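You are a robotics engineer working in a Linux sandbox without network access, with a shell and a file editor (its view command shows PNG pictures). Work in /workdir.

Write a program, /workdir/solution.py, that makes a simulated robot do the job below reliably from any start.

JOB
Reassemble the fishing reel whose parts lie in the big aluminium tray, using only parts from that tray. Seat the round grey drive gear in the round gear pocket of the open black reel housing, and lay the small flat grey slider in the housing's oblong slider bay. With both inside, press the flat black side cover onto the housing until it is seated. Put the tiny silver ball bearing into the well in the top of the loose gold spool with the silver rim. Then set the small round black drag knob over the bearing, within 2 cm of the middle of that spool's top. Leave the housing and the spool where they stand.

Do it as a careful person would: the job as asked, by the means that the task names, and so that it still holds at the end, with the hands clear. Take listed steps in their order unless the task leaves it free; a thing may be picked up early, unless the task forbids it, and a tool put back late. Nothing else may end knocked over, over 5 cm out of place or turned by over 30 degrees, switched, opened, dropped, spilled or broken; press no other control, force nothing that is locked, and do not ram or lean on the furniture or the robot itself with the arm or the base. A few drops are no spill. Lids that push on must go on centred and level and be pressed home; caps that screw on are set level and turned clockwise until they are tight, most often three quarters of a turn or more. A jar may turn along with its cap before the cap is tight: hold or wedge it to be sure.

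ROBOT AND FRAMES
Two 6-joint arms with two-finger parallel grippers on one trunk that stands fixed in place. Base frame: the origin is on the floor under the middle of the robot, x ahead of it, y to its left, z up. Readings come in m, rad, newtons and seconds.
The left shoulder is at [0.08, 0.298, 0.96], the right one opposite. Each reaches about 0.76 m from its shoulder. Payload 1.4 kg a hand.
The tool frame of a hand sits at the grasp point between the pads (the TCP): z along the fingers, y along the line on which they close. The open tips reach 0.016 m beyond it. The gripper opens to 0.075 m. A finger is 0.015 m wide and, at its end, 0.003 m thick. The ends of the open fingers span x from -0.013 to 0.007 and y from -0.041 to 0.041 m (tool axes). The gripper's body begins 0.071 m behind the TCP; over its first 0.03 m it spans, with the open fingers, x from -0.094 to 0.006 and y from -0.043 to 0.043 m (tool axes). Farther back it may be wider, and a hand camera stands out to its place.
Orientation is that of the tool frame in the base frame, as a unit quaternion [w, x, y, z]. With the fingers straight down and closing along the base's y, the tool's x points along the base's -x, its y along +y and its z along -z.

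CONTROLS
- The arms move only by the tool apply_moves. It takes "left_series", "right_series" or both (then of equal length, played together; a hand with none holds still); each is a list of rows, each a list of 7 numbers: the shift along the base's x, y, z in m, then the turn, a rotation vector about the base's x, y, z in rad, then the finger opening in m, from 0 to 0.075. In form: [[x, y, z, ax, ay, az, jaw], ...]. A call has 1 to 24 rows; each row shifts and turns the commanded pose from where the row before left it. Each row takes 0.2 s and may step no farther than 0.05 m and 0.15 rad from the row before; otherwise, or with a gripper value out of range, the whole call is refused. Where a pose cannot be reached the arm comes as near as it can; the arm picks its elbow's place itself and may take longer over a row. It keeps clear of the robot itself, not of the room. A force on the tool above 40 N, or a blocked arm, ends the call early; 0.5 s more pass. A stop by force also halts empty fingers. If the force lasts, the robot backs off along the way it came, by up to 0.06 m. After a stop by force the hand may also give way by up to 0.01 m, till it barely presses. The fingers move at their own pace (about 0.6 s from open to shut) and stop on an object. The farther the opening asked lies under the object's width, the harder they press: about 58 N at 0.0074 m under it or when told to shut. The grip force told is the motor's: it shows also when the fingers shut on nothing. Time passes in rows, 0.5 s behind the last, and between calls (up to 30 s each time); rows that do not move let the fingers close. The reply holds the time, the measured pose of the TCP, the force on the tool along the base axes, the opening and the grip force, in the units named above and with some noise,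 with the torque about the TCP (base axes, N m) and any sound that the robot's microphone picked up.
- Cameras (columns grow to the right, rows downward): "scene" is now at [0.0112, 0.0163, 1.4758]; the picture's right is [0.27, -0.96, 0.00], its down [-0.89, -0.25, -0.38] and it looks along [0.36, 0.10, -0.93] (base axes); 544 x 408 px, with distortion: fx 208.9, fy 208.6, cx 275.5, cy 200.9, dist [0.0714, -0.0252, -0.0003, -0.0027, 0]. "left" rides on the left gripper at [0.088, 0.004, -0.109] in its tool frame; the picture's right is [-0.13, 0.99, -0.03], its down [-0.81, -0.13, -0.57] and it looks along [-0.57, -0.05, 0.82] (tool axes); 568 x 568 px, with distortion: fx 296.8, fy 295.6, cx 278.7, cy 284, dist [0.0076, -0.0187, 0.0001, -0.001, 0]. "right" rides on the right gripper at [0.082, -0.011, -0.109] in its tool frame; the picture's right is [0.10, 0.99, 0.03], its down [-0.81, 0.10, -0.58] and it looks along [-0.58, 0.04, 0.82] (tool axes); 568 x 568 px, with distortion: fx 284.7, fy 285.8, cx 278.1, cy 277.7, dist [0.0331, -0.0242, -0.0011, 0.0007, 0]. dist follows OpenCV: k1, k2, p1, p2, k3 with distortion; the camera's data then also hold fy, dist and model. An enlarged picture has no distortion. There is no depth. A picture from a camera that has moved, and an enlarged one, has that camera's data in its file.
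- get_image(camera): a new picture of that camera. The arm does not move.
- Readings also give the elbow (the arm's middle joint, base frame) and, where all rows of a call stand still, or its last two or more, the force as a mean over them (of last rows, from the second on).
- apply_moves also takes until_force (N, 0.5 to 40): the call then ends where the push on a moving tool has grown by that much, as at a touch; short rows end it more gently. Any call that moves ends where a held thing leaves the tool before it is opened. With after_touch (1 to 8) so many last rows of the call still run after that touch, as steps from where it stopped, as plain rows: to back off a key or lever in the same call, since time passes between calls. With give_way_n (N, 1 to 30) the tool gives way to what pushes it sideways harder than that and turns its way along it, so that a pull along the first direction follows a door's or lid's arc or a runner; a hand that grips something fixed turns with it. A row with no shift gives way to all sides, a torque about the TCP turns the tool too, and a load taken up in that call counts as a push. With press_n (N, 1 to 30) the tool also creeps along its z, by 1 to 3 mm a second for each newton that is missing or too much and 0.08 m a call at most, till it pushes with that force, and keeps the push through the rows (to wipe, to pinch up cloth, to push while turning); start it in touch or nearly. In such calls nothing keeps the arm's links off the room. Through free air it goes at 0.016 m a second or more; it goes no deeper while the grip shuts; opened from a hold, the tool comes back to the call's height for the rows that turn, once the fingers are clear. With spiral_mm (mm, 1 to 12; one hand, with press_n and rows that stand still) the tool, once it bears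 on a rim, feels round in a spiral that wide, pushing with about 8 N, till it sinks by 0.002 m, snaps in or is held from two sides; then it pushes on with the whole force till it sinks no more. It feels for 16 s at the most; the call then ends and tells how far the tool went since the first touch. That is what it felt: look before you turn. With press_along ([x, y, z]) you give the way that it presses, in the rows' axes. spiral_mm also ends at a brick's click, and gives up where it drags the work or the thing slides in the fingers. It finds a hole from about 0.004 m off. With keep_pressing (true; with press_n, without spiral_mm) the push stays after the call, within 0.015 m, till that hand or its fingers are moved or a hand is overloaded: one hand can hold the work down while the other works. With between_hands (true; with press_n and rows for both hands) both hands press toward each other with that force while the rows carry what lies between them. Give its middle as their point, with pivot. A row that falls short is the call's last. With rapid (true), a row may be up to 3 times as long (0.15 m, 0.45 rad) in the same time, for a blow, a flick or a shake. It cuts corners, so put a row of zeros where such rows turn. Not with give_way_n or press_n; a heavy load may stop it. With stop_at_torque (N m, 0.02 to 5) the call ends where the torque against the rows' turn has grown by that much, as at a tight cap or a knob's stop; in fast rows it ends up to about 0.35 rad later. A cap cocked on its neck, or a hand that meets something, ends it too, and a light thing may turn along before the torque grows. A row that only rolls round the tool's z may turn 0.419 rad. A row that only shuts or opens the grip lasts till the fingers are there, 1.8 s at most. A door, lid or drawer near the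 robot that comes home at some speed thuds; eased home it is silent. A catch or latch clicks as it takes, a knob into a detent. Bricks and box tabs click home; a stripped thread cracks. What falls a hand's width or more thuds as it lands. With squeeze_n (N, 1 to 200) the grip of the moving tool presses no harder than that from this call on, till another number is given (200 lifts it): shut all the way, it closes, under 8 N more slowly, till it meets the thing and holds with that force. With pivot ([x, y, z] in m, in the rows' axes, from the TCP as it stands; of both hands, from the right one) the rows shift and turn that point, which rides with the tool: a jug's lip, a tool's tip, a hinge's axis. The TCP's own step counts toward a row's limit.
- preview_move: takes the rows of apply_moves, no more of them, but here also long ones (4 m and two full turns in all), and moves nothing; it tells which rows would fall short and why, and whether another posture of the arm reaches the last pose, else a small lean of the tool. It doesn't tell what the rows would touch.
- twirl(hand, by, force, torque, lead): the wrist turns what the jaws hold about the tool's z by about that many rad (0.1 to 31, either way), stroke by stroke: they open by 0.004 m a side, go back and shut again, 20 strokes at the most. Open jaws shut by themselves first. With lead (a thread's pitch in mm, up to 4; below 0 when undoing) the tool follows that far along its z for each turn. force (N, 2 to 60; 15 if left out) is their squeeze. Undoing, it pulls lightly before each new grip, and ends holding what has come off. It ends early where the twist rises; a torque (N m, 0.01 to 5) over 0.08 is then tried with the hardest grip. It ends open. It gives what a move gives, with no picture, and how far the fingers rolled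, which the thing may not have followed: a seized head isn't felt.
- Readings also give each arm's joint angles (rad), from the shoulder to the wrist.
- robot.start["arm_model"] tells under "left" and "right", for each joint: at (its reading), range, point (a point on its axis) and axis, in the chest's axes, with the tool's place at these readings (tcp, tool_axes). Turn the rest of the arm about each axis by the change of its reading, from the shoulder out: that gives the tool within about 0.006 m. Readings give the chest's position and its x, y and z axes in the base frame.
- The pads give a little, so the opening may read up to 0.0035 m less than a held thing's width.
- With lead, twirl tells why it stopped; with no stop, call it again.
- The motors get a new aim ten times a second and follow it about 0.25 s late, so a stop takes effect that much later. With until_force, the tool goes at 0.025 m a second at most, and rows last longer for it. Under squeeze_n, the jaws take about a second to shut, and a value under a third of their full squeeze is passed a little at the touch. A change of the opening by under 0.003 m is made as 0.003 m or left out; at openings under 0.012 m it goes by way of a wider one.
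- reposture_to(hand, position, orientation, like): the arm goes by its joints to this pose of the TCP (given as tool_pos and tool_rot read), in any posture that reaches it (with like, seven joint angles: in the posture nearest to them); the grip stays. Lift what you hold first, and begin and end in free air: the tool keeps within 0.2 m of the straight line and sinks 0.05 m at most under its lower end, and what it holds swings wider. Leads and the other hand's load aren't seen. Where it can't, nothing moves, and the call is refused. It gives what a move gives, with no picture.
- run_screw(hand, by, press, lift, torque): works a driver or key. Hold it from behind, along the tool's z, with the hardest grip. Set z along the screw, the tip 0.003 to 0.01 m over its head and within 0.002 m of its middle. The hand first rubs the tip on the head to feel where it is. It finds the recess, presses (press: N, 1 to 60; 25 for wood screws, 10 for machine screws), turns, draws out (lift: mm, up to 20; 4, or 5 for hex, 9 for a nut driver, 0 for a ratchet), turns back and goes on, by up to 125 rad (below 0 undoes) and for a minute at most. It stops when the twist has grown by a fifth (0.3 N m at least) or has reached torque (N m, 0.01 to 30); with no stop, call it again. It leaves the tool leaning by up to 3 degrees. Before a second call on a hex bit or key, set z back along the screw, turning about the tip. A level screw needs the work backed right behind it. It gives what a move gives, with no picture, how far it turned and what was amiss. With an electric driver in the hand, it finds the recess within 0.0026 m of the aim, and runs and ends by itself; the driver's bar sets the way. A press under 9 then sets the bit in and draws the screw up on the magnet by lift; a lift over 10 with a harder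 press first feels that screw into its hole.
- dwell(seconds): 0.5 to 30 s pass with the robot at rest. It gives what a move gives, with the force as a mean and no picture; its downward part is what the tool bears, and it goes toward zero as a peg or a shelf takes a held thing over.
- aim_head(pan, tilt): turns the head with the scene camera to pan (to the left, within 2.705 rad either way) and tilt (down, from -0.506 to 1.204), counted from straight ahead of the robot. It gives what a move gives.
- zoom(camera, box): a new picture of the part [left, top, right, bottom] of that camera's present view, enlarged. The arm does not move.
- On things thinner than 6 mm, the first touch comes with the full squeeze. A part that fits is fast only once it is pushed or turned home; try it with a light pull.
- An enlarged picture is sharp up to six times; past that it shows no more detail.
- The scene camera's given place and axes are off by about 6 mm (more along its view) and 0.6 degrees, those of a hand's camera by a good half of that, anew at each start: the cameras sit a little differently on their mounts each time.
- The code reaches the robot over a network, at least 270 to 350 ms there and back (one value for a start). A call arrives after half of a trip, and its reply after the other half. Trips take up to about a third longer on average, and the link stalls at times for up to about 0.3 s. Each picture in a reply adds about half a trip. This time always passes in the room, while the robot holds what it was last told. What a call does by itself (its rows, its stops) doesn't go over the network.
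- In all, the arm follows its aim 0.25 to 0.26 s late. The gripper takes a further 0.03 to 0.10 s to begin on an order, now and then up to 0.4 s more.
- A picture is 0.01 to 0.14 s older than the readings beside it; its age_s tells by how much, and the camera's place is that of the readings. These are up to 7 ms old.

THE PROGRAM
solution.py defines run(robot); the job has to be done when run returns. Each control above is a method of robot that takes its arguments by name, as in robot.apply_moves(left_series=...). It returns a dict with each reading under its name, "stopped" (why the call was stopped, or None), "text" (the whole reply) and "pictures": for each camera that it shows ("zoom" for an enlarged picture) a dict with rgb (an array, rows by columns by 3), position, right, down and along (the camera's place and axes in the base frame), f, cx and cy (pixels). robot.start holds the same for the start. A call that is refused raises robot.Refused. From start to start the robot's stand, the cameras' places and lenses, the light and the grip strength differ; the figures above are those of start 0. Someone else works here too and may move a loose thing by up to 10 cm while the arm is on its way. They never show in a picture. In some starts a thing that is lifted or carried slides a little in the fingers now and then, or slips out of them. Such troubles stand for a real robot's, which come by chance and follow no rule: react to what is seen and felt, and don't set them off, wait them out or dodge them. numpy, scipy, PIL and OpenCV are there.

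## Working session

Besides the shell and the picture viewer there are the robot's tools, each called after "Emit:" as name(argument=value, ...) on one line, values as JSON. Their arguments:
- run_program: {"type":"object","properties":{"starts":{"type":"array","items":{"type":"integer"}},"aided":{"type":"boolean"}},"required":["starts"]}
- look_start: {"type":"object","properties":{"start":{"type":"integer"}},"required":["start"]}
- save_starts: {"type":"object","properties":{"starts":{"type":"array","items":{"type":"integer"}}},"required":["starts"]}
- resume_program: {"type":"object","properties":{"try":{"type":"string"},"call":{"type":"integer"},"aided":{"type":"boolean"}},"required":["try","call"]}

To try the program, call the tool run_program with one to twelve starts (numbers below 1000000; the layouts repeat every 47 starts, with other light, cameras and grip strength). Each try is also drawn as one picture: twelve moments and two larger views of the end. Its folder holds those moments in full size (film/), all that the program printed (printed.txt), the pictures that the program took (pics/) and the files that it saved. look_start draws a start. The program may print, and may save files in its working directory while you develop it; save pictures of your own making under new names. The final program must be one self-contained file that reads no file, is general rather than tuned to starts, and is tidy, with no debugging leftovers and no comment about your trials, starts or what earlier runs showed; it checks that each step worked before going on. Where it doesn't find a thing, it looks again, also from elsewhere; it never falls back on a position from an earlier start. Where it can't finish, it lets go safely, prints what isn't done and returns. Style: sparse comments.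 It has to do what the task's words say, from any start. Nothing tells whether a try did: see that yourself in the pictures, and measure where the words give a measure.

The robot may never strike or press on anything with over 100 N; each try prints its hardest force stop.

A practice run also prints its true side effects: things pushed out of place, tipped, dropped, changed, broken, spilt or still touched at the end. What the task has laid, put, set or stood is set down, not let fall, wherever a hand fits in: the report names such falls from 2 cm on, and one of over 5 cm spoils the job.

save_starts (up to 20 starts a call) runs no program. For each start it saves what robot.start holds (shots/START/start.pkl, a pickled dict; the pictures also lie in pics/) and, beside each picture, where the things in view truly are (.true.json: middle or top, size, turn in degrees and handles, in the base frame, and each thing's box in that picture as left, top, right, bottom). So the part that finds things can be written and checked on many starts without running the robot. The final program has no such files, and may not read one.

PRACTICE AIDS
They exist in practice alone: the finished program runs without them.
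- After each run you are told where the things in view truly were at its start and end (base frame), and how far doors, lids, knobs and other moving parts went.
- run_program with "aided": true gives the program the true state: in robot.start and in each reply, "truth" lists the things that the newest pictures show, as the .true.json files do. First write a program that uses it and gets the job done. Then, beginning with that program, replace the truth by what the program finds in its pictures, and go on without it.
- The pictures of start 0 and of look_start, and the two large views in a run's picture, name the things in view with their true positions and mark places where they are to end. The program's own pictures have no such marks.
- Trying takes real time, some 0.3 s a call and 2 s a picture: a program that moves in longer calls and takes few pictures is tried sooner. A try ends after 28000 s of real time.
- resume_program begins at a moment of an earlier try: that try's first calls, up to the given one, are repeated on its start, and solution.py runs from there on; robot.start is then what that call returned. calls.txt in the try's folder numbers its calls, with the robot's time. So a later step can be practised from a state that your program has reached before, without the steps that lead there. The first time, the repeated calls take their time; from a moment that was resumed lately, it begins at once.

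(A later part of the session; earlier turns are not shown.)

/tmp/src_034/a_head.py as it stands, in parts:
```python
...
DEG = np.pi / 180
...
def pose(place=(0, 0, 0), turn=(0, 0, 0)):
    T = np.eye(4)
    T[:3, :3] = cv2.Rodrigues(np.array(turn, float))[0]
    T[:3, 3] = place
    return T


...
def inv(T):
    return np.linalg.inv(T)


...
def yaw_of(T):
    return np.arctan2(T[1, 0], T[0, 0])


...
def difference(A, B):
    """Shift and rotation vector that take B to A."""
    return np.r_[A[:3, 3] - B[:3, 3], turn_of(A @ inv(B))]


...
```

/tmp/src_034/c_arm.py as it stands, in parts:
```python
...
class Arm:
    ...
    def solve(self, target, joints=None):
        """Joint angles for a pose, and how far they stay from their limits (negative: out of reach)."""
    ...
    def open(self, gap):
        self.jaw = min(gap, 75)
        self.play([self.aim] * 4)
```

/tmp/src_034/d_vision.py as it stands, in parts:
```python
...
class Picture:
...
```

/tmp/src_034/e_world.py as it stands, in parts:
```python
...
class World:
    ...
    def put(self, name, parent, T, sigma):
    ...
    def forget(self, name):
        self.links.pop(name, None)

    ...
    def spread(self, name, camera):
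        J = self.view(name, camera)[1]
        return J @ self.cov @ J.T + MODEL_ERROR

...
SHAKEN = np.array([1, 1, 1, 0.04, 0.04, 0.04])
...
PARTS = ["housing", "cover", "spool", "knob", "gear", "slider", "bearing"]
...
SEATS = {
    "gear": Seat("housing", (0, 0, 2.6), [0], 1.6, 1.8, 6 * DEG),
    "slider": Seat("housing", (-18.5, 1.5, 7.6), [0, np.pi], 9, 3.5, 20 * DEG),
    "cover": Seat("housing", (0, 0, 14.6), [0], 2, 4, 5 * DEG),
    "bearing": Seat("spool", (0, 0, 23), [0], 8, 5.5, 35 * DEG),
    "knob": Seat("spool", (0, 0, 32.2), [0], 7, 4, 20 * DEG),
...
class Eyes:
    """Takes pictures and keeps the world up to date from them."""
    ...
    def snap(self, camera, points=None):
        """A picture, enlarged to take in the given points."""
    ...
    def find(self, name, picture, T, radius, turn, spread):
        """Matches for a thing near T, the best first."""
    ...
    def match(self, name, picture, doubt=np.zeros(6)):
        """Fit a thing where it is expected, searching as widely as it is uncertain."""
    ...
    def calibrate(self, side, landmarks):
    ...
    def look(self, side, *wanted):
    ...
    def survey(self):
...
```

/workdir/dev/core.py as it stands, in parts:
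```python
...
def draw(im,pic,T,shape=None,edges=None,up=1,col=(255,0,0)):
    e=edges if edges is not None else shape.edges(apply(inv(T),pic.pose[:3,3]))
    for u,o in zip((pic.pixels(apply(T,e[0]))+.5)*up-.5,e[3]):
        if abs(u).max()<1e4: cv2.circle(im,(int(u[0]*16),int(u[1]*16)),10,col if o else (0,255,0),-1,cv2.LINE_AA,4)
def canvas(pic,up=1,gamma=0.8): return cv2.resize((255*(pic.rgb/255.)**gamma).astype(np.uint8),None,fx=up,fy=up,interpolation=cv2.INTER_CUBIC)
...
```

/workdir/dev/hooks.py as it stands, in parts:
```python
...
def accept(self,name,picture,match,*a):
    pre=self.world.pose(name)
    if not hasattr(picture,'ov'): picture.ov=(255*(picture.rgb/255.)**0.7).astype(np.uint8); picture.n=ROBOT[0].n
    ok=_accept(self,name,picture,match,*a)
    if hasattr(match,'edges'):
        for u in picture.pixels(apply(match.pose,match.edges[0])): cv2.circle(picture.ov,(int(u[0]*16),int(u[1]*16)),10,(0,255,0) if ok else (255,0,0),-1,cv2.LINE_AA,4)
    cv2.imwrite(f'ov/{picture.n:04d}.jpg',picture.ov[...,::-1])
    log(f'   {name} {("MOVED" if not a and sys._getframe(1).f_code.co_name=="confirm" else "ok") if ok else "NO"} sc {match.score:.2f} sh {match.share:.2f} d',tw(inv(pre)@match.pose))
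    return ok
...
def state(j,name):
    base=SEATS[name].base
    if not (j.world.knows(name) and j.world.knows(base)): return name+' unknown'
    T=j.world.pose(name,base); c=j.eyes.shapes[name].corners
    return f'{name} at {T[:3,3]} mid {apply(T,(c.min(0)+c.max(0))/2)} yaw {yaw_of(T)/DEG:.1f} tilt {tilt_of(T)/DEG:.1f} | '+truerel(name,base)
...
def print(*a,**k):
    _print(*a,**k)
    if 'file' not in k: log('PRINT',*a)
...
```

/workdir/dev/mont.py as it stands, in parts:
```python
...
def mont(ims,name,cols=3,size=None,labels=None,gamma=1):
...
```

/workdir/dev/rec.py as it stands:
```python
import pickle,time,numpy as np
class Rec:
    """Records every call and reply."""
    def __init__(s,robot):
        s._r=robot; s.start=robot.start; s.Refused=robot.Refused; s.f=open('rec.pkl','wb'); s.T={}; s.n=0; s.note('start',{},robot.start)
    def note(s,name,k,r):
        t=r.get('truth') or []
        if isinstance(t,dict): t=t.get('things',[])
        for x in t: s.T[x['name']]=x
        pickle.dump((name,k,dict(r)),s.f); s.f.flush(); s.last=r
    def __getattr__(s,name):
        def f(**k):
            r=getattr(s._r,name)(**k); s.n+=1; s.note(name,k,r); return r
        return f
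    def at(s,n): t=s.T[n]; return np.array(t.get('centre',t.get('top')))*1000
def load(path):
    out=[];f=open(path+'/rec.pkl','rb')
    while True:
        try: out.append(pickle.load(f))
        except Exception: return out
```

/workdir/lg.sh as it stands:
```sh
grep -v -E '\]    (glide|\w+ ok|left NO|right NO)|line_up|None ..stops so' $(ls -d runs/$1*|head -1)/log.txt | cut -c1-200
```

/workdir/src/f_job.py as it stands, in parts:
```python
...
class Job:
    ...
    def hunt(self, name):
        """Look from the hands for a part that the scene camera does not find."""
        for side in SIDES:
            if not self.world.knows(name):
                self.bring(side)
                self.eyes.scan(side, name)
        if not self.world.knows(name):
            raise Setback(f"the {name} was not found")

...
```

View /workdir/m.png

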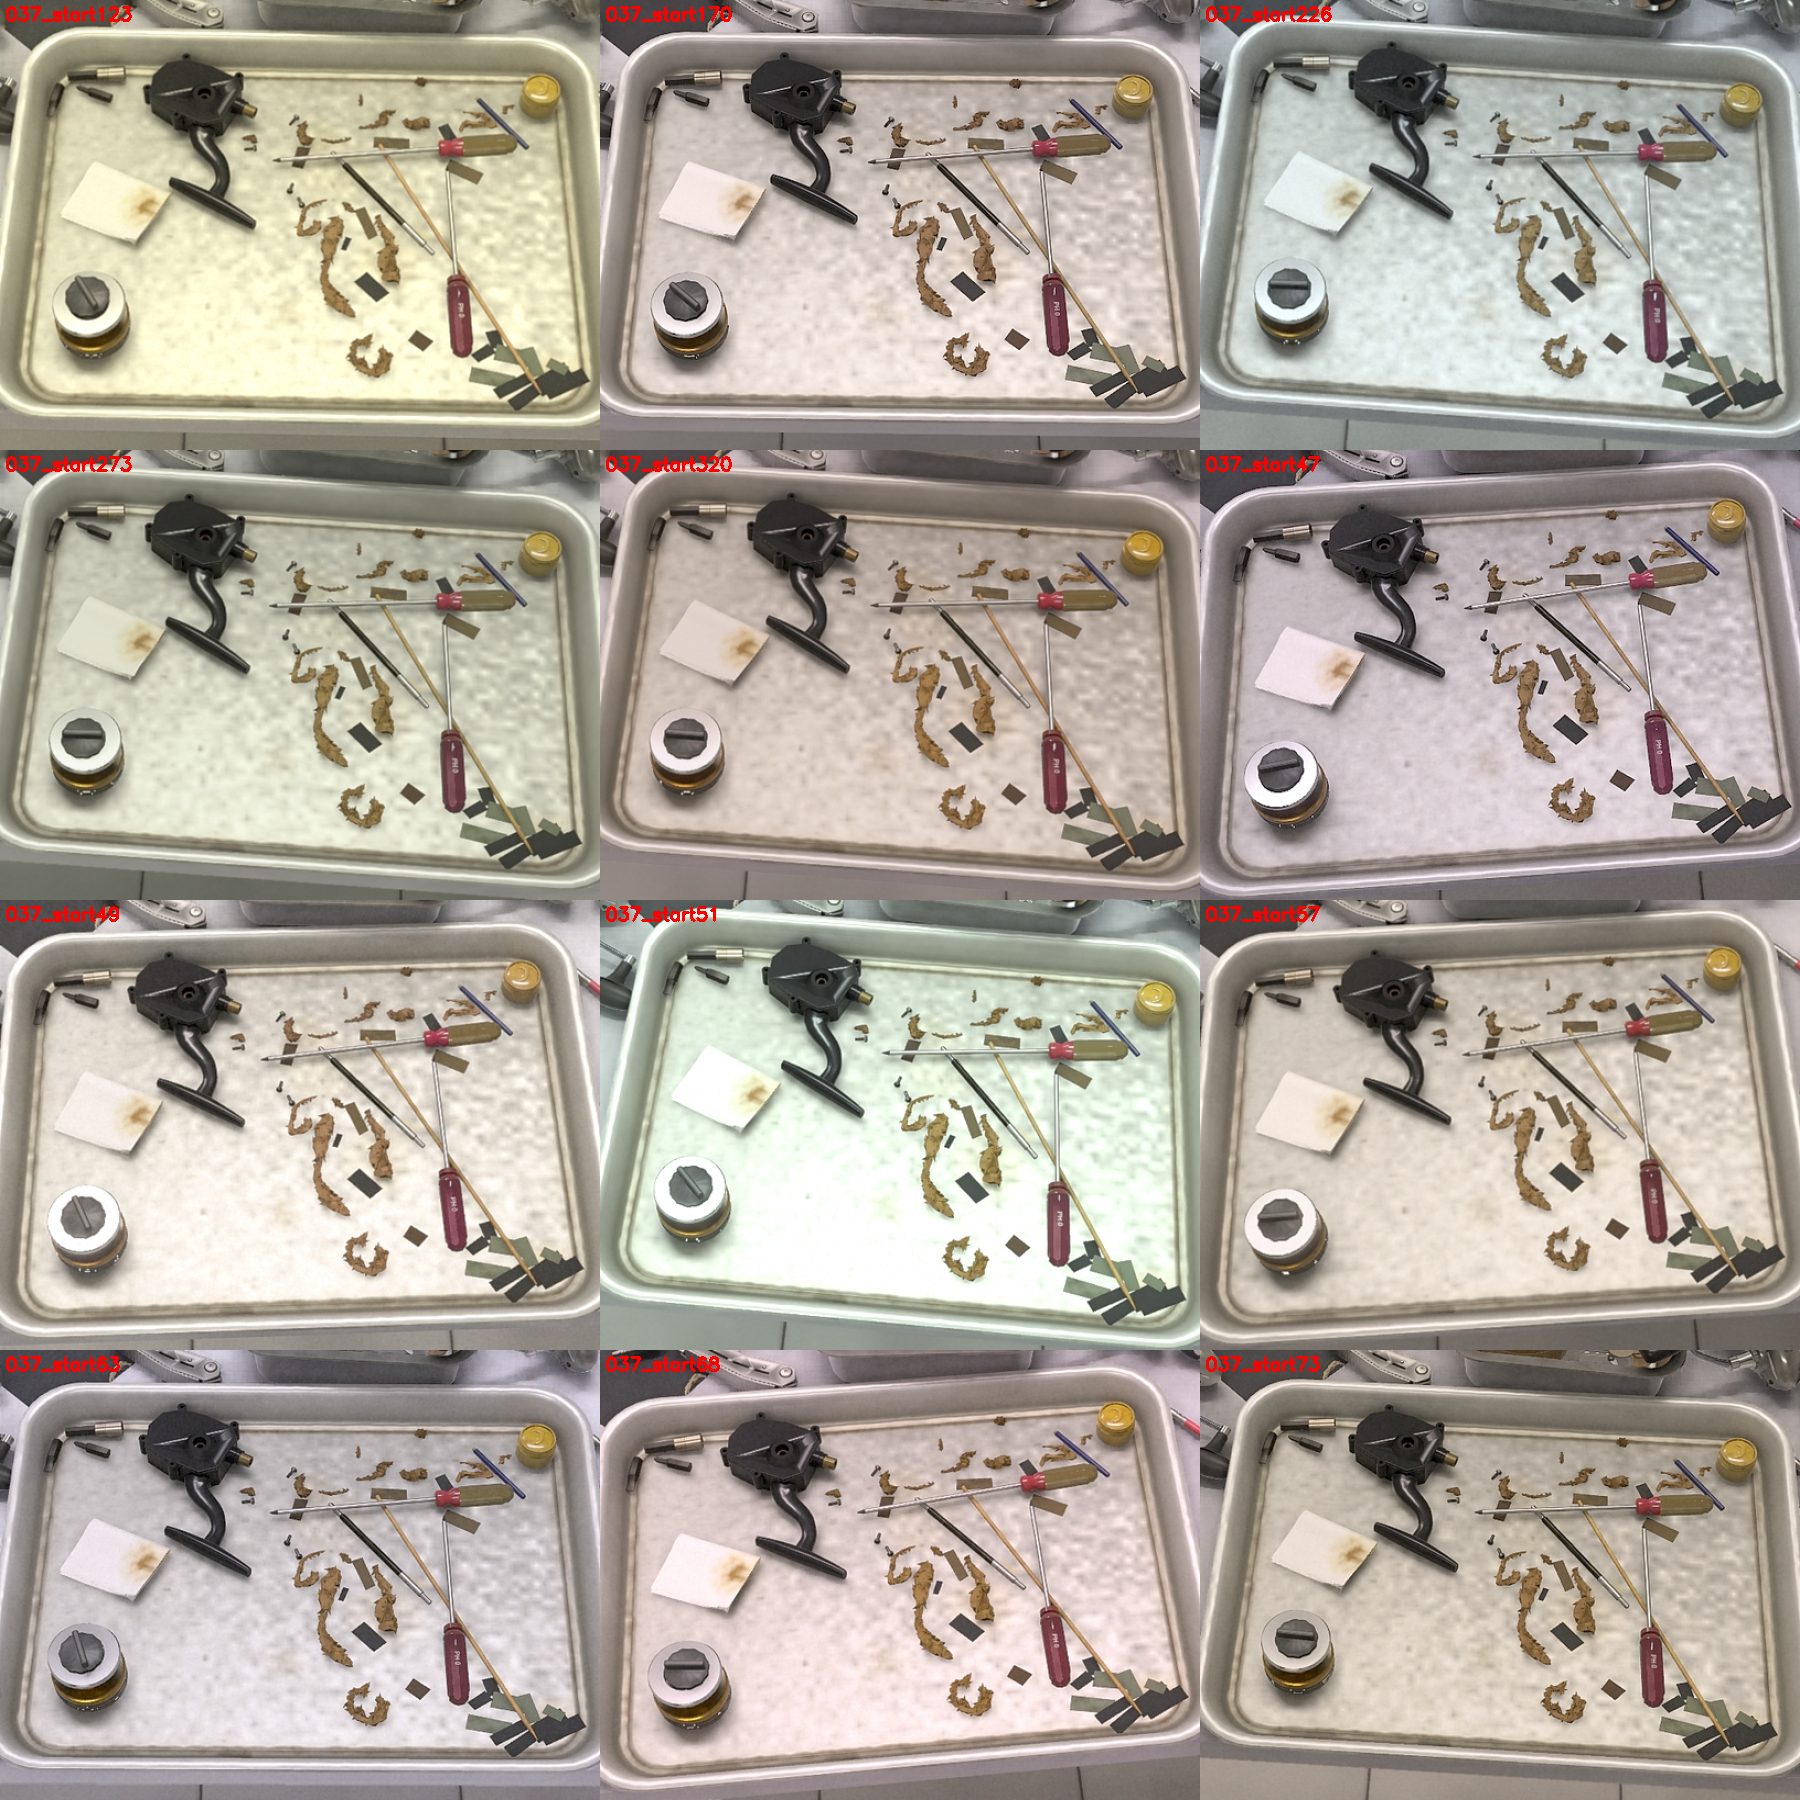

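View /workdir/m1.png

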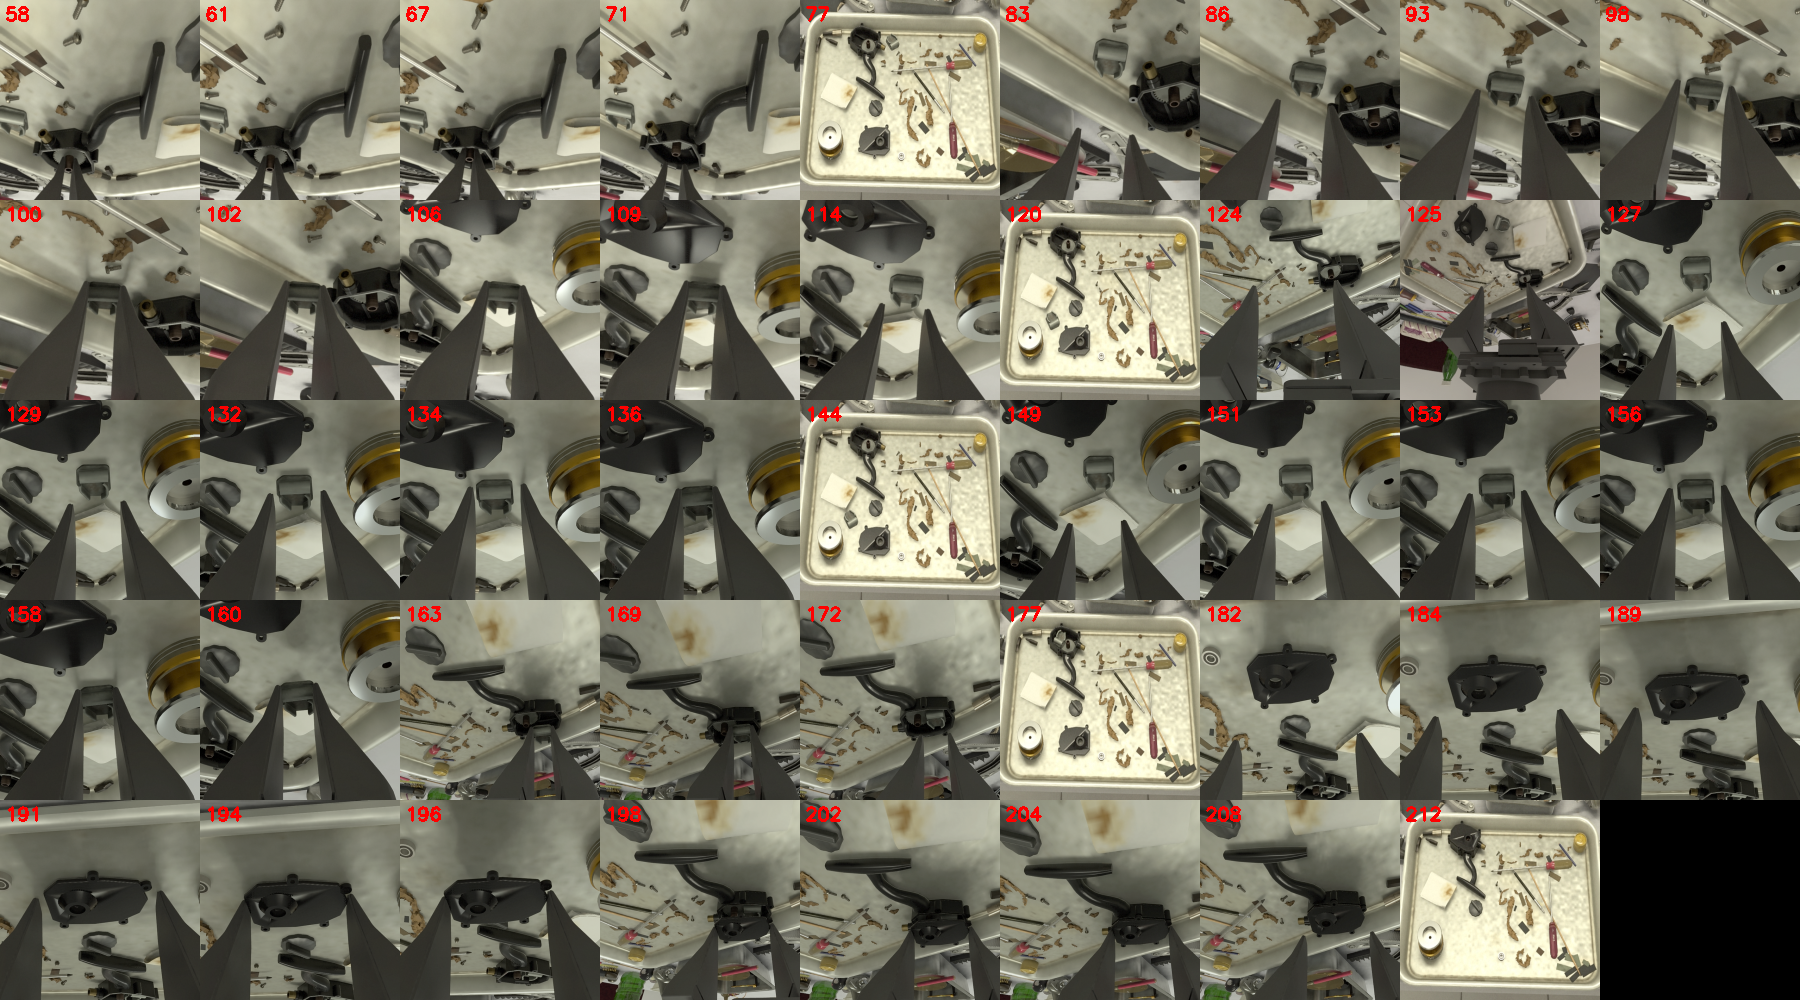

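View /workdir/m2.png

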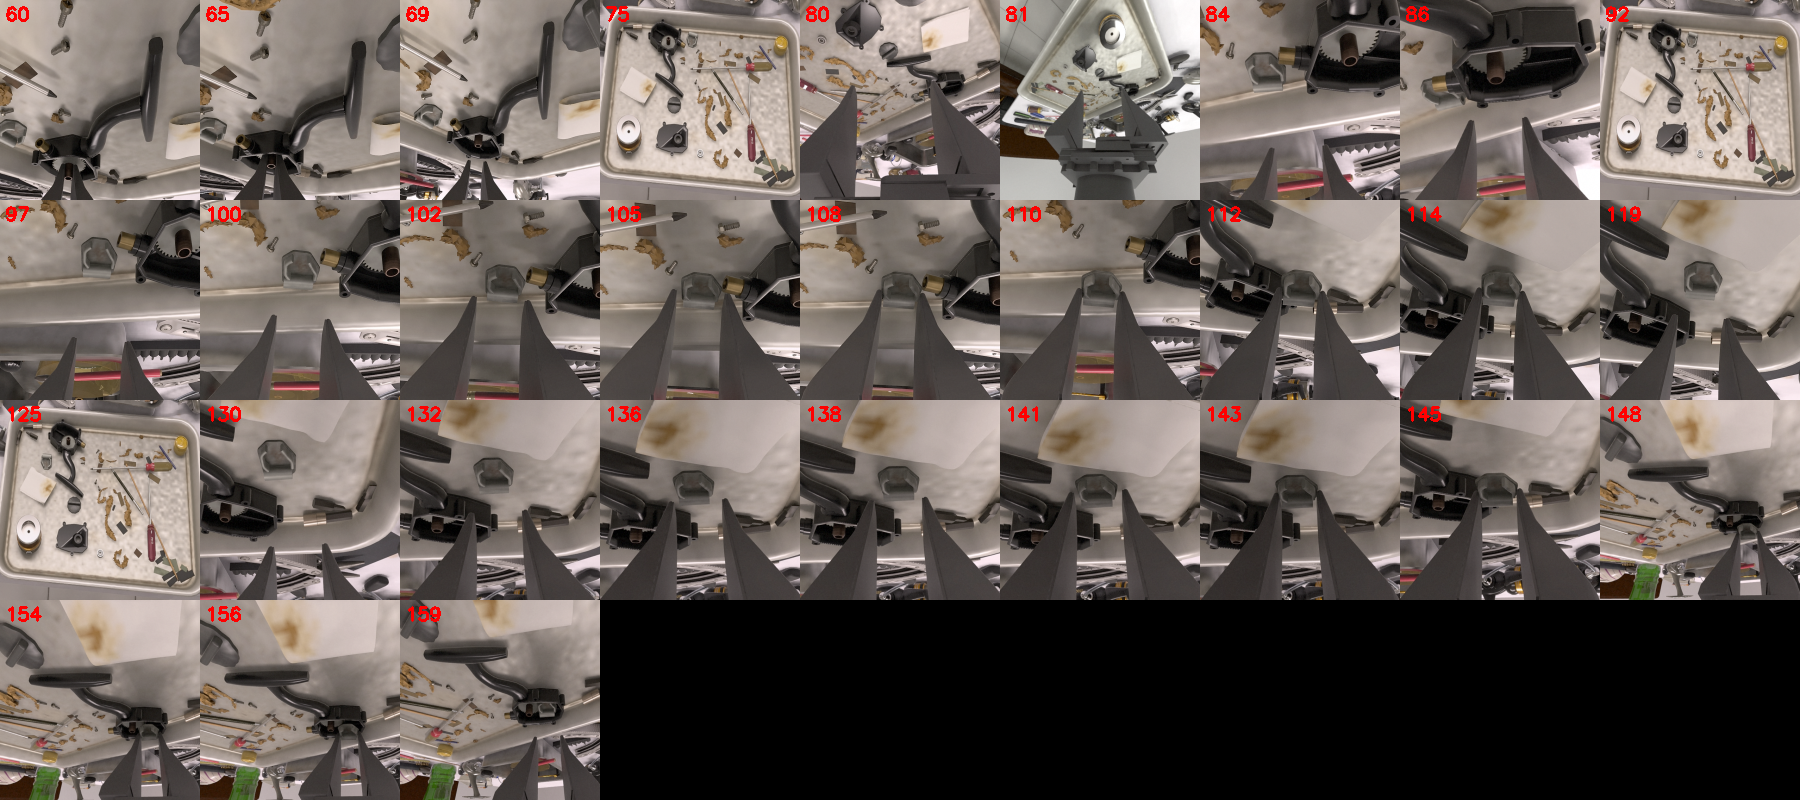

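```bash
cd /workdir && sed -n 72,90p runs/037_start320/calls.txt | tr '\n' ';'; echo; for n in 080_zoom 081_left 084_zoom 086_zoom 130_zoom 148_zoom; do python3 - <<E
import json,numpy as np
d=json.load(open('runs/037_start320/pics/$n.json')); s=json.load(open('runs/037_start320/pics/000_left.json'))
def T(d):
    M=np.eye(4); M[:3,0]=d['right'];M[:3,1]=d['down'];M[:3,2]=d['along'];M[:3,3]=np.array(d['position'])*1000; return M
np.set_printoptions(precision=2,suppress=True)
print('$n',T(d)[:3,3],T(d)[:3,0],T(d)[:3,2], d.get('age_s'))
E
done; sh lg.sh 035_start38 | sed -n 1,5p | cut -c1-200; cat dev/moves.py
```

```text
72 187.5 s zoom;73 207.7 s apply_moves;74 211.1 s apply_moves;75 215.6 s apply_moves;76 215.8 s zoom;77 219.0 s apply_moves;78 219.3 s zoom;79 222.4 s apply_moves;80 222.7 s zoom;81 225.7 s apply_moves;82 227.7 s apply_moves;83 228.0 s zoom;84 231.3 s apply_moves;85 231.7 s zoom;86 235.2 s apply_moves;87 235.5 s zoom;88 239.0 s apply_moves;89 239.3 s zoom;90 242.7 s apply_moves;
080_zoom [321.2  82.1 962.1] [ 0.71  0.7  -0.02] [ 0.55 -0.57 -0.62] 0.086
081_left [321.2  82.1 962.1] [ 0.71  0.7  -0.02] [ 0.55 -0.57 -0.62] 0.083
084_zoom [426.4 -15.8 865.7] [0.36 0.93 0.02] [ 0.87 -0.33 -0.36] 0.08
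086_zoom [454.   39.1 839.4] [ 0.65  0.76 -0.01] [ 0.71 -0.61 -0.35] 0.076
130_zoom [391.6  48.1 879.9] [0.14 0.99 0.  ] [ 0.9  -0.13 -0.42] 0.092
148_zoom [442.2  67.3 852. ] [ 0.58  0.81 -0.02] [ 0.74 -0.54 -0.41] 0.086
[0] advance t=0
[8] plan gear t=22
[8]   plan 3.7 right housing [0. 0.] [24.  -1.8 30.2]
[8] pick gear t=26
[8] bring right t=26
"""python3 dev/moves.py 'RUNGLOB' [mm]: jumps of things that are not near a hand"""
import sys,glob; sys.path.insert(0,'/workdir/dev')
from rec import load
import numpy as np
lim=float(sys.argv[2]) if len(sys.argv)>2 else 8
for d in sorted(glob.glob('/workdir/runs/'+sys.argv[1])):
    try: R=load(d)
    except Exception: continue
    last={}; hands={}
    for i,(n,k,r) in enumerate(R):
        for s in('left','right'):
            if s+'_tool_pos' in r: hands[s]=np.array(r[s+'_tool_pos'])*1000
        names=[t['name'] for t in r.get('truth',[])]
        for t in r.get('truth',[]):
            nm=t['name']
            if nm not in('main drive gear','gear pocket','oscillation slider','reel side cover','large ball bearing','gold spool','loose drag knob','multitool handle','aluminium work tray'): continue
            p=np.array(t.get('centre',t.get('top')))*1000; dist=min(np.linalg.norm(h-p) for h in hands.values())
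            if nm in last:
                q,j,dj=last[nm]; m=np.linalg.norm(p-q)
                if m>lim and (min(dist,dj)>35 or nm in('gear pocket','gold spool')): print(d[14:],j,i,nm,q.round(),p.round(),'hand dist',round(dj),round(dist),'yaw',t.get('yaw'),t.get('tilt'))
            last[nm]=p,i,dist
```

Emit:
save_starts(starts=[320,78])

```text
shots/320: start.pkl, pics/000_scene.true.json, pics/000_right.true.json, pics/000_left.true.json
shots/78: start.pkl, pics/000_scene.true.json, pics/000_right.true.json, pics/000_left.true.json
```

```bash
cd /workdir && cat src/d_vision.py; cat runs/037_start320/pics/084_zoom.json | head -c 700; ls runs/037_start320/pics/*.png | head -12
```

```text
# ---------------------------------------------------------------- pictures

class Picture:
    def __init__(self, data):
        self.rgb = data["rgb"]
        self.focal = np.array([data["f"], data.get("fy", data["f"])])
        self.middle = np.array([data["cx"], data["cy"]])
        self.lens = data.get("dist", np.zeros(5))
        self.size = np.array(self.rgb.shape[1::-1])
        axes = np.array([data["right"], data["down"], data["along"]]).T
        self.told = self.pose = pose(np.array(data["position"]) * 1000, turn_of(axes))
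        self.grey = self.rgb.astype(np.float32).mean(2)

    def pixels(self, points):
        seen = apply(inv(self.pose), points)
        x, y = np.moveaxis(seen[..., :2] / np.maximum(seen[..., 2:], 1), -1, 0)
        k1, k2, p1, p2 = self.lens[:4]
        r2 = np.minimum(x * x + y * y, 2.5)
        radial = 1 + k1 * r2 + k2 * r2 * r2 + 2 * (p1 * y + p2 * x) * (r2 < 2.5)
        return np.stack([x * radial + p2 * r2, y * radial + p1 * r2], -1) * self.focal + self.middle

    def shows(self, points):
        return (np.abs(self.pixels(points) - self.size / 2) < self.size / 2 - 4).all(-1)

    def grain(self, place):
        """The width of a pixel at a place."""
        return max(apply(inv(self.pose), place)[2], 1) / self.focal[0]

    def sample(self, image, points, blur):
        grain = self.grain(points.reshape(-1, 3).mean(0))
        smooth = cv2.GaussianBlur(image, (0, 0), max(0.6, blur / grain))
        where = self.pixels(points).astype(np.float32).reshape(len(points), -1, 2)
        values = cv2.remap(smooth, where, None, cv2.INTER_CUBIC, borderMode=cv2.BORDER_REPLICATE)
        return values.reshape(points.shape[:-1] + image.shape[2:])

    def edge_offsets(self, T, edges, rising, reach):
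        """For each model edge, the way along its normal to an edge in the picture, and its contrast."""
        points, tangents, normals = (v[:, None, None] for v in edges[:3])
        step = max(reach / 14, self.grain(T[:3, 3]) / 2)
        n = int(reach / step) + 3
        across = np.arange(-n, n + 1) * step
        strip = points + normals * across[:, None, None] + tangents * np.linspace(-0.5, 0.5, 3)[:, None]
        profile = self.sample(self.grey, apply(T, strip), 0.8 * step).mean(2)
        slope = (profile[:, 2:] - profile[:, :-2]) / 2
        slope = np.where(rising[:, None], slope, np.abs(slope))
        before, peak, after = slope[:, :-2], slope[:, 1:-1], slope[:, 2:]
        contrast = np.where((peak >= before) & (peak > after) & (peak > 0.8), peak / (profile[:, 2:-2] + 30), 0)
        best = np.arange(len(peak)), (np.sqrt(contrast) * np.exp(-(across[2:-2] / reach) ** 2)).argmax(1)
        fine = (before - after)[best] / np.minimum(2 * (before - 2 * peak + after)[best], -1e-6)
        return across[2:-2][best[1]] + step * np.clip(fine, -0.5, 0.5), contrast[best]

    def support(self, T, edges, rising, detail):
        """How well the picture's gradients line up with each model edge, from -1 to 1."""
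        points, _, normals, _ = edges
        step = max(detail, 0.7 * self.grain(T[:3, 3]))
        along = np.cross(normals, unit(points - apply(inv(T), self.pose[:3, 3])))
        around = points[:, None] + step * np.stack([normals, -normals, along, -along], 1)
        shade = np.log(np.maximum(self.sample(self.grey, apply(T, around), step), 0) + 20)
        a, b = shade[:, 0] - shade[:, 1], shade[:, 2] - shade[:, 3]
        return (a * np.where(rising, np.abs(a), a) - b * b) / (a * a + b * b + 0.04 ** 2)

    def search(self, shape, T, radius, yaws, screen, cell, keep=8):
        """The likeliest poses of a shape that is shifted and turned in the x-y plane of T."""
        eye = apply(inv(T), self.pose[:3, 3])
        level = np.median(shape.corners[:, 2])
        if abs(eye[2] - level) < 0.25 * norm(eye):
            return []
        outlines = []
        for yaw in yaws:
            turn = flat(0, 0, 0, yaw)
            points, tangents, normals, outline = shape.edges(apply(inv(turn), eye), 350)
            seen = apply(turn, np.array([points, points + 0.1 * tangents, points + 0.1 * normals]))
            seen = seen[:, outline | (not shape.dark)] - eye
            spot, ahead, aside = (eye + seen * (level - eye[2]) / seen[..., 2:])[..., :2] @ [1, 1j]
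            out = 1j * (ahead - spot) / np.abs(ahead - spot)
            outlines.append((spot / cell, out * np.sign((out.conj() * (aside - spot)).real)))
        half = int(max(np.abs(spots).max() for spots, _ in outlines)) + 2
        n = int(radius / cell)
        x, y = np.meshgrid(*[np.arange(-n - half, n + half + 1) * cell] * 2)
        grid = apply(T, np.stack([x, y, np.full_like(x, level)], -1))
        gy, gx = np.gradient(np.log(np.maximum(self.sample(self.grey, grid, 0.5 * cell), 0) + 20))
        power, window = (1, 5) if shape.dark else (2, 1)
        strongest = cv2.dilate(gx ** 2 + gy ** 2, np.ones((window, window)))
        field = ((gx + 1j * gy) / np.sqrt(strongest + 0.04 ** 2)) ** power * self.shows(grid)
        coarse = grid[2::4, 2::4]
        hidden = screen.hides(coarse.reshape(-1, 3), shape.dark).reshape(coarse.shape[:2])
        field *= 1 - cv2.resize(hidden.astype(float), x.shape)
        field = cv2.GaussianBlur(np.dstack([field.real, field.imag]).astype(np.float32), (0, 0), 0.7)
        found = []
        for yaw, (spots, out) in zip(yaws, outlines):
            stencil = np.zeros((2 * half + 1,) * 2, complex)
            np.add.at(stencil, (np.rint(spots.imag).astype(int) + half, np.rint(spots.real).astype(int) + half),
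                      out ** power / len(out))
            scores = cv2.matchTemplate(field, np.dstack([stencil.real, stencil.imag]).astype(np.float32), cv2.TM_CCORR)
            for _ in range(keep):
                _, score, _, (u, v) = cv2.minMaxLoc(scores)
                found.append((score, (u - n) * cell, (v - n) * cell, yaw))
                cv2.circle(scores, (u, v), 5, -1, -1)
        best = []
        for score, x, y, yaw in sorted(found, reverse=True):
            if all(np.hypot(x - a, y - b) > 5 * cell or abs(wrap(yaw - c)) > 0.4 for a, b, c in best):
                best.append((x, y, yaw))
        return [T @ flat(x, y, 0, yaw) for x, y, yaw in best[:keep]]


def twist(T):
    return np.r_[T[:3, 3], turn_of(T)]


def adjoint(T):
    A = block_diag(T[:3, :3], T[:3, :3])
    A[:3, 3:] = np.cross(T[:3, 3], T[:3, :3].T).T
    return A


class Screen:
    """What the other things in a picture do to the view of one."""

    def __init__(self, eye, others, hand):
        self.eye, self.others, self.hand = eye, others, hand

    def hides(self, points, dark=False):
        """Points that are covered, or that belong to a dark outline on a dark ground."""
        out = np.zeros(len(points), bool)
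        for name, (shape, back) in self.others.items():
            eye, local = apply(back, self.eye), apply(back, points)
            out |= shape.hides(eye, local)
            if (shape.dark or name in SIDES) and np.any(dark):
                out |= dark & np.isfinite(shape.hit(eye, local, -0.1))
        if self.hand is not None:
            out |= np.cross(points - self.eye, apply(self.hand, KNUCKLE) - self.eye) @ self.hand[:3, 1] > 0
        return out

    def lighter(self, points):
        """Points with a lighter ground behind them; the spool is a mirror and may be anything."""
        if "spool" not in self.others:
            return True
        shape, back = self.others["spool"]
        return np.isinf(shape.hit(apply(back, self.eye), apply(back, points)))


class Match:
    """A shape fitted to the edges in a picture, starting from a guess."""

    def __init__(self, picture, shape, guess, expected, spread, screen, reach=2.0):
        self.shape, self.pose, self.score, self.share, self.info = shape, guess, 0.0, 0.0, np.zeros((6, 6))
        grain, stiffness = picture.grain(guess[:3, 3]), inv(spread)
        for i, span in enumerate(np.geomspace(reach, 0.6, 8) + grain):
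            T = self.pose
            if i % 4 == 0:
                edges = shape.edges(apply(inv(T), picture.pose[:3, 3]))
                points = apply(T, edges[0])
                seen = picture.shows(points) & ~screen.hides(points, edges[3] & shape.dark)
                if seen.sum() < 15:
                    return
                edges = [v[seen] for v in edges]
                rising = edges[3] & shape.dark & screen.lighter(points[seen])
            offsets, contrast = picture.edge_offsets(T, edges, rising, span)
            weights = np.minimum(contrast / 0.04, 1) * np.where(edges[3], 1, 0.7) / (1 + (offsets / (0.3 * span)) ** 2)
            weights /= (0.3 * span) ** 2 + grain ** 2
            rows = np.c_[edges[2], np.cross(edges[0], edges[2])]
            self.info = rows.T @ (rows * weights[:, None])
            pull = rows.T @ (weights * offsets) + stiffness @ twist(inv(T) @ expected)
            step = np.linalg.solve(self.info + stiffness, pull)
            self.pose = T @ pose(step[:3], step[3:])
        self.edges, self.share = edges, seen.mean()
        self.score = picture.support(self.pose, edges, rising, min(shape.radius / 18, 0.5)).mean()
{"position": [0.4264, -0.0158, 0.8657], "right": [0.3581, 0.9335, 0.0169], "down": [0.3313, -0.144, 0.9325], "along": [0.873, -0.3283, -0.3609], "f": 764.0, "cx": 248.3, "cy": 521.9, "age_s": 0.08}runs/037_start320/pics/000_left.png
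runs/037_start320/pics/000_right.png
runs/037_start320/pics/000_scene.png
runs/037_start320/pics/008_scene.png
runs/037_start320/pics/009_zoom.png
runs/037_start320/pics/010_zoom.png
runs/037_start320/pics/014_zoom.png
runs/037_start320/pics/015_right.png
runs/037_start320/pics/018_zoom.png
runs/037_start320/pics/020_zoom.png
runs/037_start320/pics/023_zoom.png
runs/037_start320/pics/025_zoom.png
```

```bash
cd /workdir && cat > dev/picfake.py <<'E'
import json,glob,pickle,cv2,numpy as np
class PicFake:
    class Refused(Exception): pass
    def __init__(s,run,start): s.d='/workdir/runs/'+run+'/pics/'; s.start=pickle.load(open(f'/workdir/shots/{start}/start.pkl','rb')); s.q=[]
    def aim_head(s,**k): pass
    def get_image(s,camera,**k):
        f=glob.glob(s.d+'%03d_*.png'%s.q.pop(0))[0]; d=json.load(open(f[:-3]+'json')); d['rgb']=cv2.imread(f)[...,::-1].copy(); s.last=d
        return {'pictures':{'zoom':d,camera:d}}
    zoom=get_image
E
python3 - <<'E'
from dev.core import *
import dev.core as C
from picfake import PicFake
f=PicFake('037_start320',320); j=Job(f); e,w=j.eyes,j.world
oa=Eyes.accept; ims={}
def acc(self,name,picture,match,lenient=False):
    before=w.pose(name,picture.frame); r=oa(self,name,picture,match,lenient)
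    d=difference(inv(picture.pose)@match.pose,before)
    print('  ',name,f'{match.score:.2f} sh {match.share:.2f}',r,'jump',d[:3],d[3:]/DEG)
    im=ims.setdefault(id(picture),(picture,canvas(picture)))[1]; draw(im,picture,match.pose,match.shape)
    return r
f.q=[8,9,10]; e.survey()
for n in PARTS: print(n,w.pose(n)[:3,3],round(yaw_of(w.pose(n))/DEG))
w.put('gear','housing',pose(SEATS['gear'].place),SHAKEN); Eyes.accept=acc
f.q=[75]; e.survey()
a=j.arms['left']
def setarm(n):
    f.q=[n]; p=Picture(f.get_image('left')['pictures']['left']); a.pose=p.told@inv(e.mounts['left']); a.joints=a.solve(a.pose)[0]; print(n,'joints',a.joints,'tool',a.pose[:3,3],'est',w.pose('left')[:3,3])
a.gap=60; setarm(80); f.q=[80,81]; e.calibrate('left',PARTS[:4]); print(w.state[w.slots['left']]/DEG)
a.gap=26
for n in (84,86):
    setarm(n); print('spread',np.sqrt(np.diag(w.spread('slider','left camera')))); f.q=[n]; print(e.look('left','slider')); print(w.state[w.slots['left']]/DEG, w.pose('slider')[:3,3],yaw_of(w.pose('slider'))/DEG)
mont([v[1] for v in ims.values()][1:],'/workdir/m.png',4,450)
E
```

```text
housing [532.13 -23.61 759.5 ] -120
cover [372.97 -39.54 759.52] -94
spool [376.06  47.29 759.51] 5
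knob [428.82 -33.9  759.51] -5
gear [ 539.43 -185.57  759.51] 3
slider [540.02 -71.34 759.51] -106
bearing [354.57 -78.31 759.51] 1
   housing 0.76 sh 1.00 True jump [ 0.52  1.03 -1.27] [ 0.57 -0.03  0.18]
   cover 0.86 sh 1.00 True jump [-0.1  -0.17 -1.83] [ 0.14  0.11 -0.04]
   spool 0.71 sh 1.00 True jump [ 0.01  0.05 -0.6 ] [-0.57 -0.5  -0.46]
   knob 0.91 sh 1.00 True jump [ 0.03 -0.03  0.3 ] [0.1  0.21 0.36]
   gear 0.87 sh 0.61 True jump [0.44 0.77 0.22] [0.41 0.06 0.05]
   slider 0.60 sh 1.00 True jump [-0.01 -0.09 -0.06] [ 0.16 -0.08  0.02]
   bearing 0.79 sh 1.00 True jump [-0.01 -0.02  0.01] [-0.08 -0.4  -0.65]
80 joints [0.7  0.69 1.3  0.95 1.57 0.01] tool [396.58  14.91 873.36] est [397.14  15.57 873.36]
   left 0.74 sh 0.36 True jump [-2.12  1.73  6.06] [-0.15  0.09 -0.  ]
   housing 0.81 sh 0.83 True jump [ 11.97 -26.99   1.92] [ 2.84  0.69 -2.58]
   cover 0.80 sh 1.00 True jump [ 1.08  2.05 -4.59] [ 0.4  -1.52 -0.73]
   spool 0.77 sh 1.00 True jump [ 0.59  1.12 -1.42] [0.94 0.01 0.49]
   knob 0.80 sh 1.00 True jump [0.01 0.12 0.  ] [-0.11 -0.11  0.1 ]
[ 2.2  -1.39  0.31 -2.16  2.26  0.31  0.02 -0.01  0.   -0.02  0.02  0.    0.28 -0.04  0.03]
84 joints [0.65 1.33 0.4  0.95 1.75 0.34] tool [543.61 -51.25 810.24] est [541.89 -73.66 831.33]
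spread [4.05 4.2  5.08 0.02 0.02 0.01]
   left 0.67 sh 0.28 True jump [0.07 0.06 0.27] [-0.23 -0.03  0.17]
   housing -0.13 sh 0.27 False jump [0.74 0.2  0.47] [0.17 0.03 0.07]
   slider 0.41 sh 0.47 True jump [18.06  2.45 -0.88] [-0.    0.24  1.23]
[]
[ 4.29 -2.94  1.42 -2.49  2.99  2.88  0.31  0.06  0.02 -0.1  -0.28  0.15 -0.26 -0.22  0.35] [534.89 -77.39 761.2 ] -106.13389057824668
86 joints [ 0.59  1.22  0.73  0.69  1.54 -0.  ] tool [552.78 -34.46 785.51] est [536.67 -74.17 804.62]
spread [2.23 2.41 2.68 0.02 0.01 0.01]
   left 0.86 sh 0.37 True jump [ 0.    0.06 -0.21] [-0.22  0.01  0.  ]
   housing 0.07 sh 0.31 False jump [-5.1   0.08 -0.33] [ 0.49 -0.45  0.06]
   slider 0.46 sh 0.53 True jump [ 8.17 -5.46 -0.7 ] [  0.99 -21.35   6.88]
[]
[ 4.44 -2.55  1.03 -2.17  2.98  3.05  0.2  -0.09 -0.12 -0.12 -0.19  0.11  0.03 -0.1   0.32] [538.41 -73.38 762.77] -128.4353186558178
```

View /workdir/m.png

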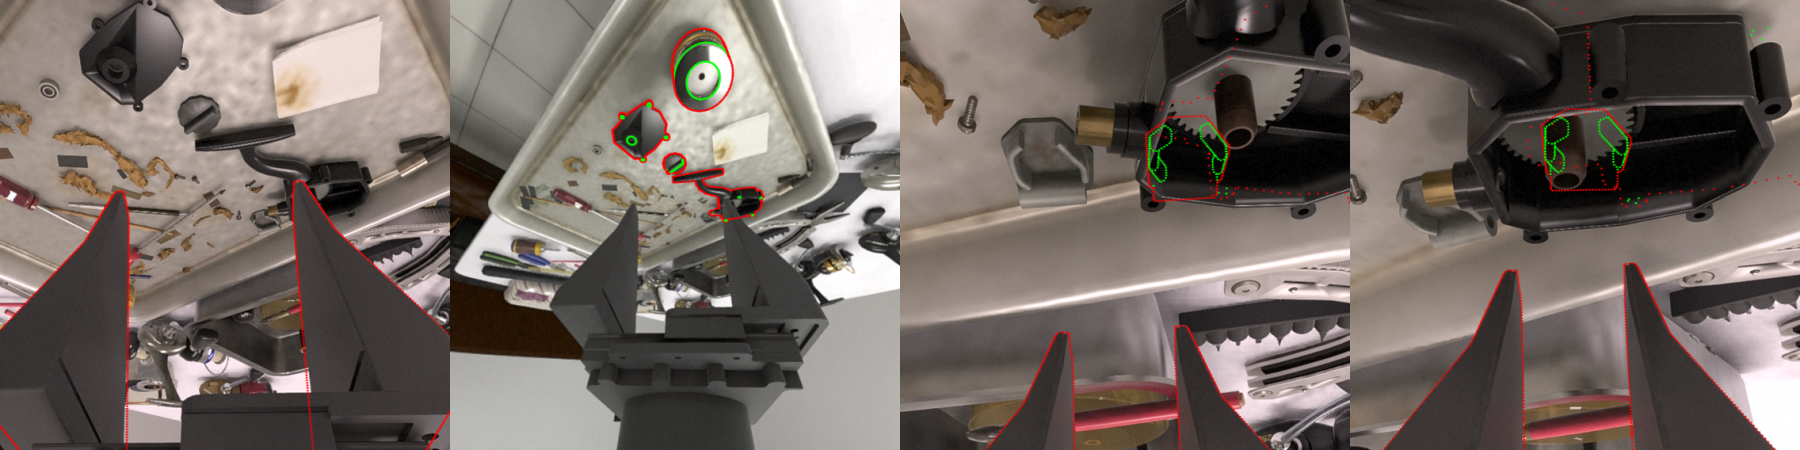

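```bash
cd /workdir && python3 - <<'E'
from dev.core import *
from picfake import PicFake
import copy
f=PicFake('037_start320',320); j=Job(f); e,w=j.eyes,j.world
f.q=[8,9,10]; e.survey()
w.put('gear','housing',pose(SEATS['gear'].place),SHAKEN)
f.q=[75]; e.survey()
a=j.arms['left']
def setarm(n):
    f.q=[n]; p=Picture(f.get_image('left')['pictures']['left']); a.pose=p.told@inv(e.mounts['left']); a.joints=a.solve(a.pose)[0]
a.gap=60; setarm(80); f.q=[80,81]; e.calibrate('left',PARTS[:4])
s=w.slots['left']; print(w.state[s]/DEG,'\n',np.sqrt(w.cov[s,s])/DEG); s=w.slots['left camera']; print(w.state[s],np.sqrt(w.cov[s,s])); s=w.slots['scene camera']; print(w.state[s],np.sqrt(w.cov[s,s]))
print('housing',w.pose('housing')[:3,3])
w.forget('slider'); ims=[]
for n in (84,86,130,132,145,148,159):
    a.gap=26 if n<140 else 19
    setarm(n); f.q=[n]; p=e.snap('left'); T=w.pose('housing')
    ms=e.find('housing',p,T,35,0.1,np.diag([10,10,7,0.05,0.05,0.05])**2)
    if not ms: print(n,'none'); continue
    m=ms[0]; im=canvas(p); draw(im,p,m.pose,m.shape); draw(im,p,T,m.shape,col=(0,0,255)); ims.append(im)
    d=difference(m.pose,T); print(n,a.joints,f'{m.score:.2f} {m.share:.2f}',d[:3],d[3:]/DEG,np.sqrt(np.diag(w.spread('housing','left camera')))[:3])
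mont(ims,'/workdir/m.png',4,400)
E
grep -h '"name"' -c shots/320/pics/000_scene.true.json
```

```text
[ 2.2  -1.39  0.31 -2.16  2.26  0.31  0.02 -0.01  0.   -0.02  0.02  0.    0.28 -0.04  0.03] 
 [0.75 1.44 1.66 1.34 0.52 0.81 0.17 0.17 0.23 0.3  0.23 0.26 0.78 0.84 0.86]
[ 1.99 -1.73 -6.06  0.    0.    0.  ] [0.82 0.78 0.61 0.   0.   0.  ]
[ 0.63 -5.3   2.59  0.    0.    0.  ] [4.89 4.6  7.09 0.   0.01 0.01]
housing [536.88 -25.61 760.43]
84 [0.65 1.33 0.4  0.95 1.75 0.34] 0.47 0.34 [-12.53 -14.57   7.52] [ 0.34 -1.33  0.82] [3.63 4.49 4.76]
86 [ 0.59  1.22  0.73  0.69  1.54 -0.  ] 0.82 0.58 [ -7.35 -12.01   7.25] [-0.31 -0.33 -0.22] [3.73 4.09 4.74]
130 [0.55 0.88 1.22 0.65 1.77 0.47] 0.93 0.55 [-1.68 -7.07  2.69] [ 0.42 -0.46 -0.09] [3.28 3.93 3.7 ]
132 [0.57 0.94 1.24 0.59 1.77 0.48] 0.76 0.63 [-1.5  -7.59  2.28] [ 0.83 -0.27  0.09] [3.27 3.86 3.75]
145 [0.58 0.94 1.23 0.59 1.78 0.48] 0.52 0.63 [-15.81   1.62  11.35] [0.98 4.21 3.4 ] [3.36 3.89 3.78]
148 [0.54 1.12 0.89 0.69 1.55 0.03] 0.80 0.99 [-3.1  -9.64  4.26] [0.1  0.2  0.03] [3.63 3.97 4.42]
159 [0.55 1.12 0.82 0.76 1.55 0.03] 0.87 1.00 [-3.72 -8.93  5.69] [ 0.2  -0.15 -0.03] [3.78 4.08 4.49]
1
```

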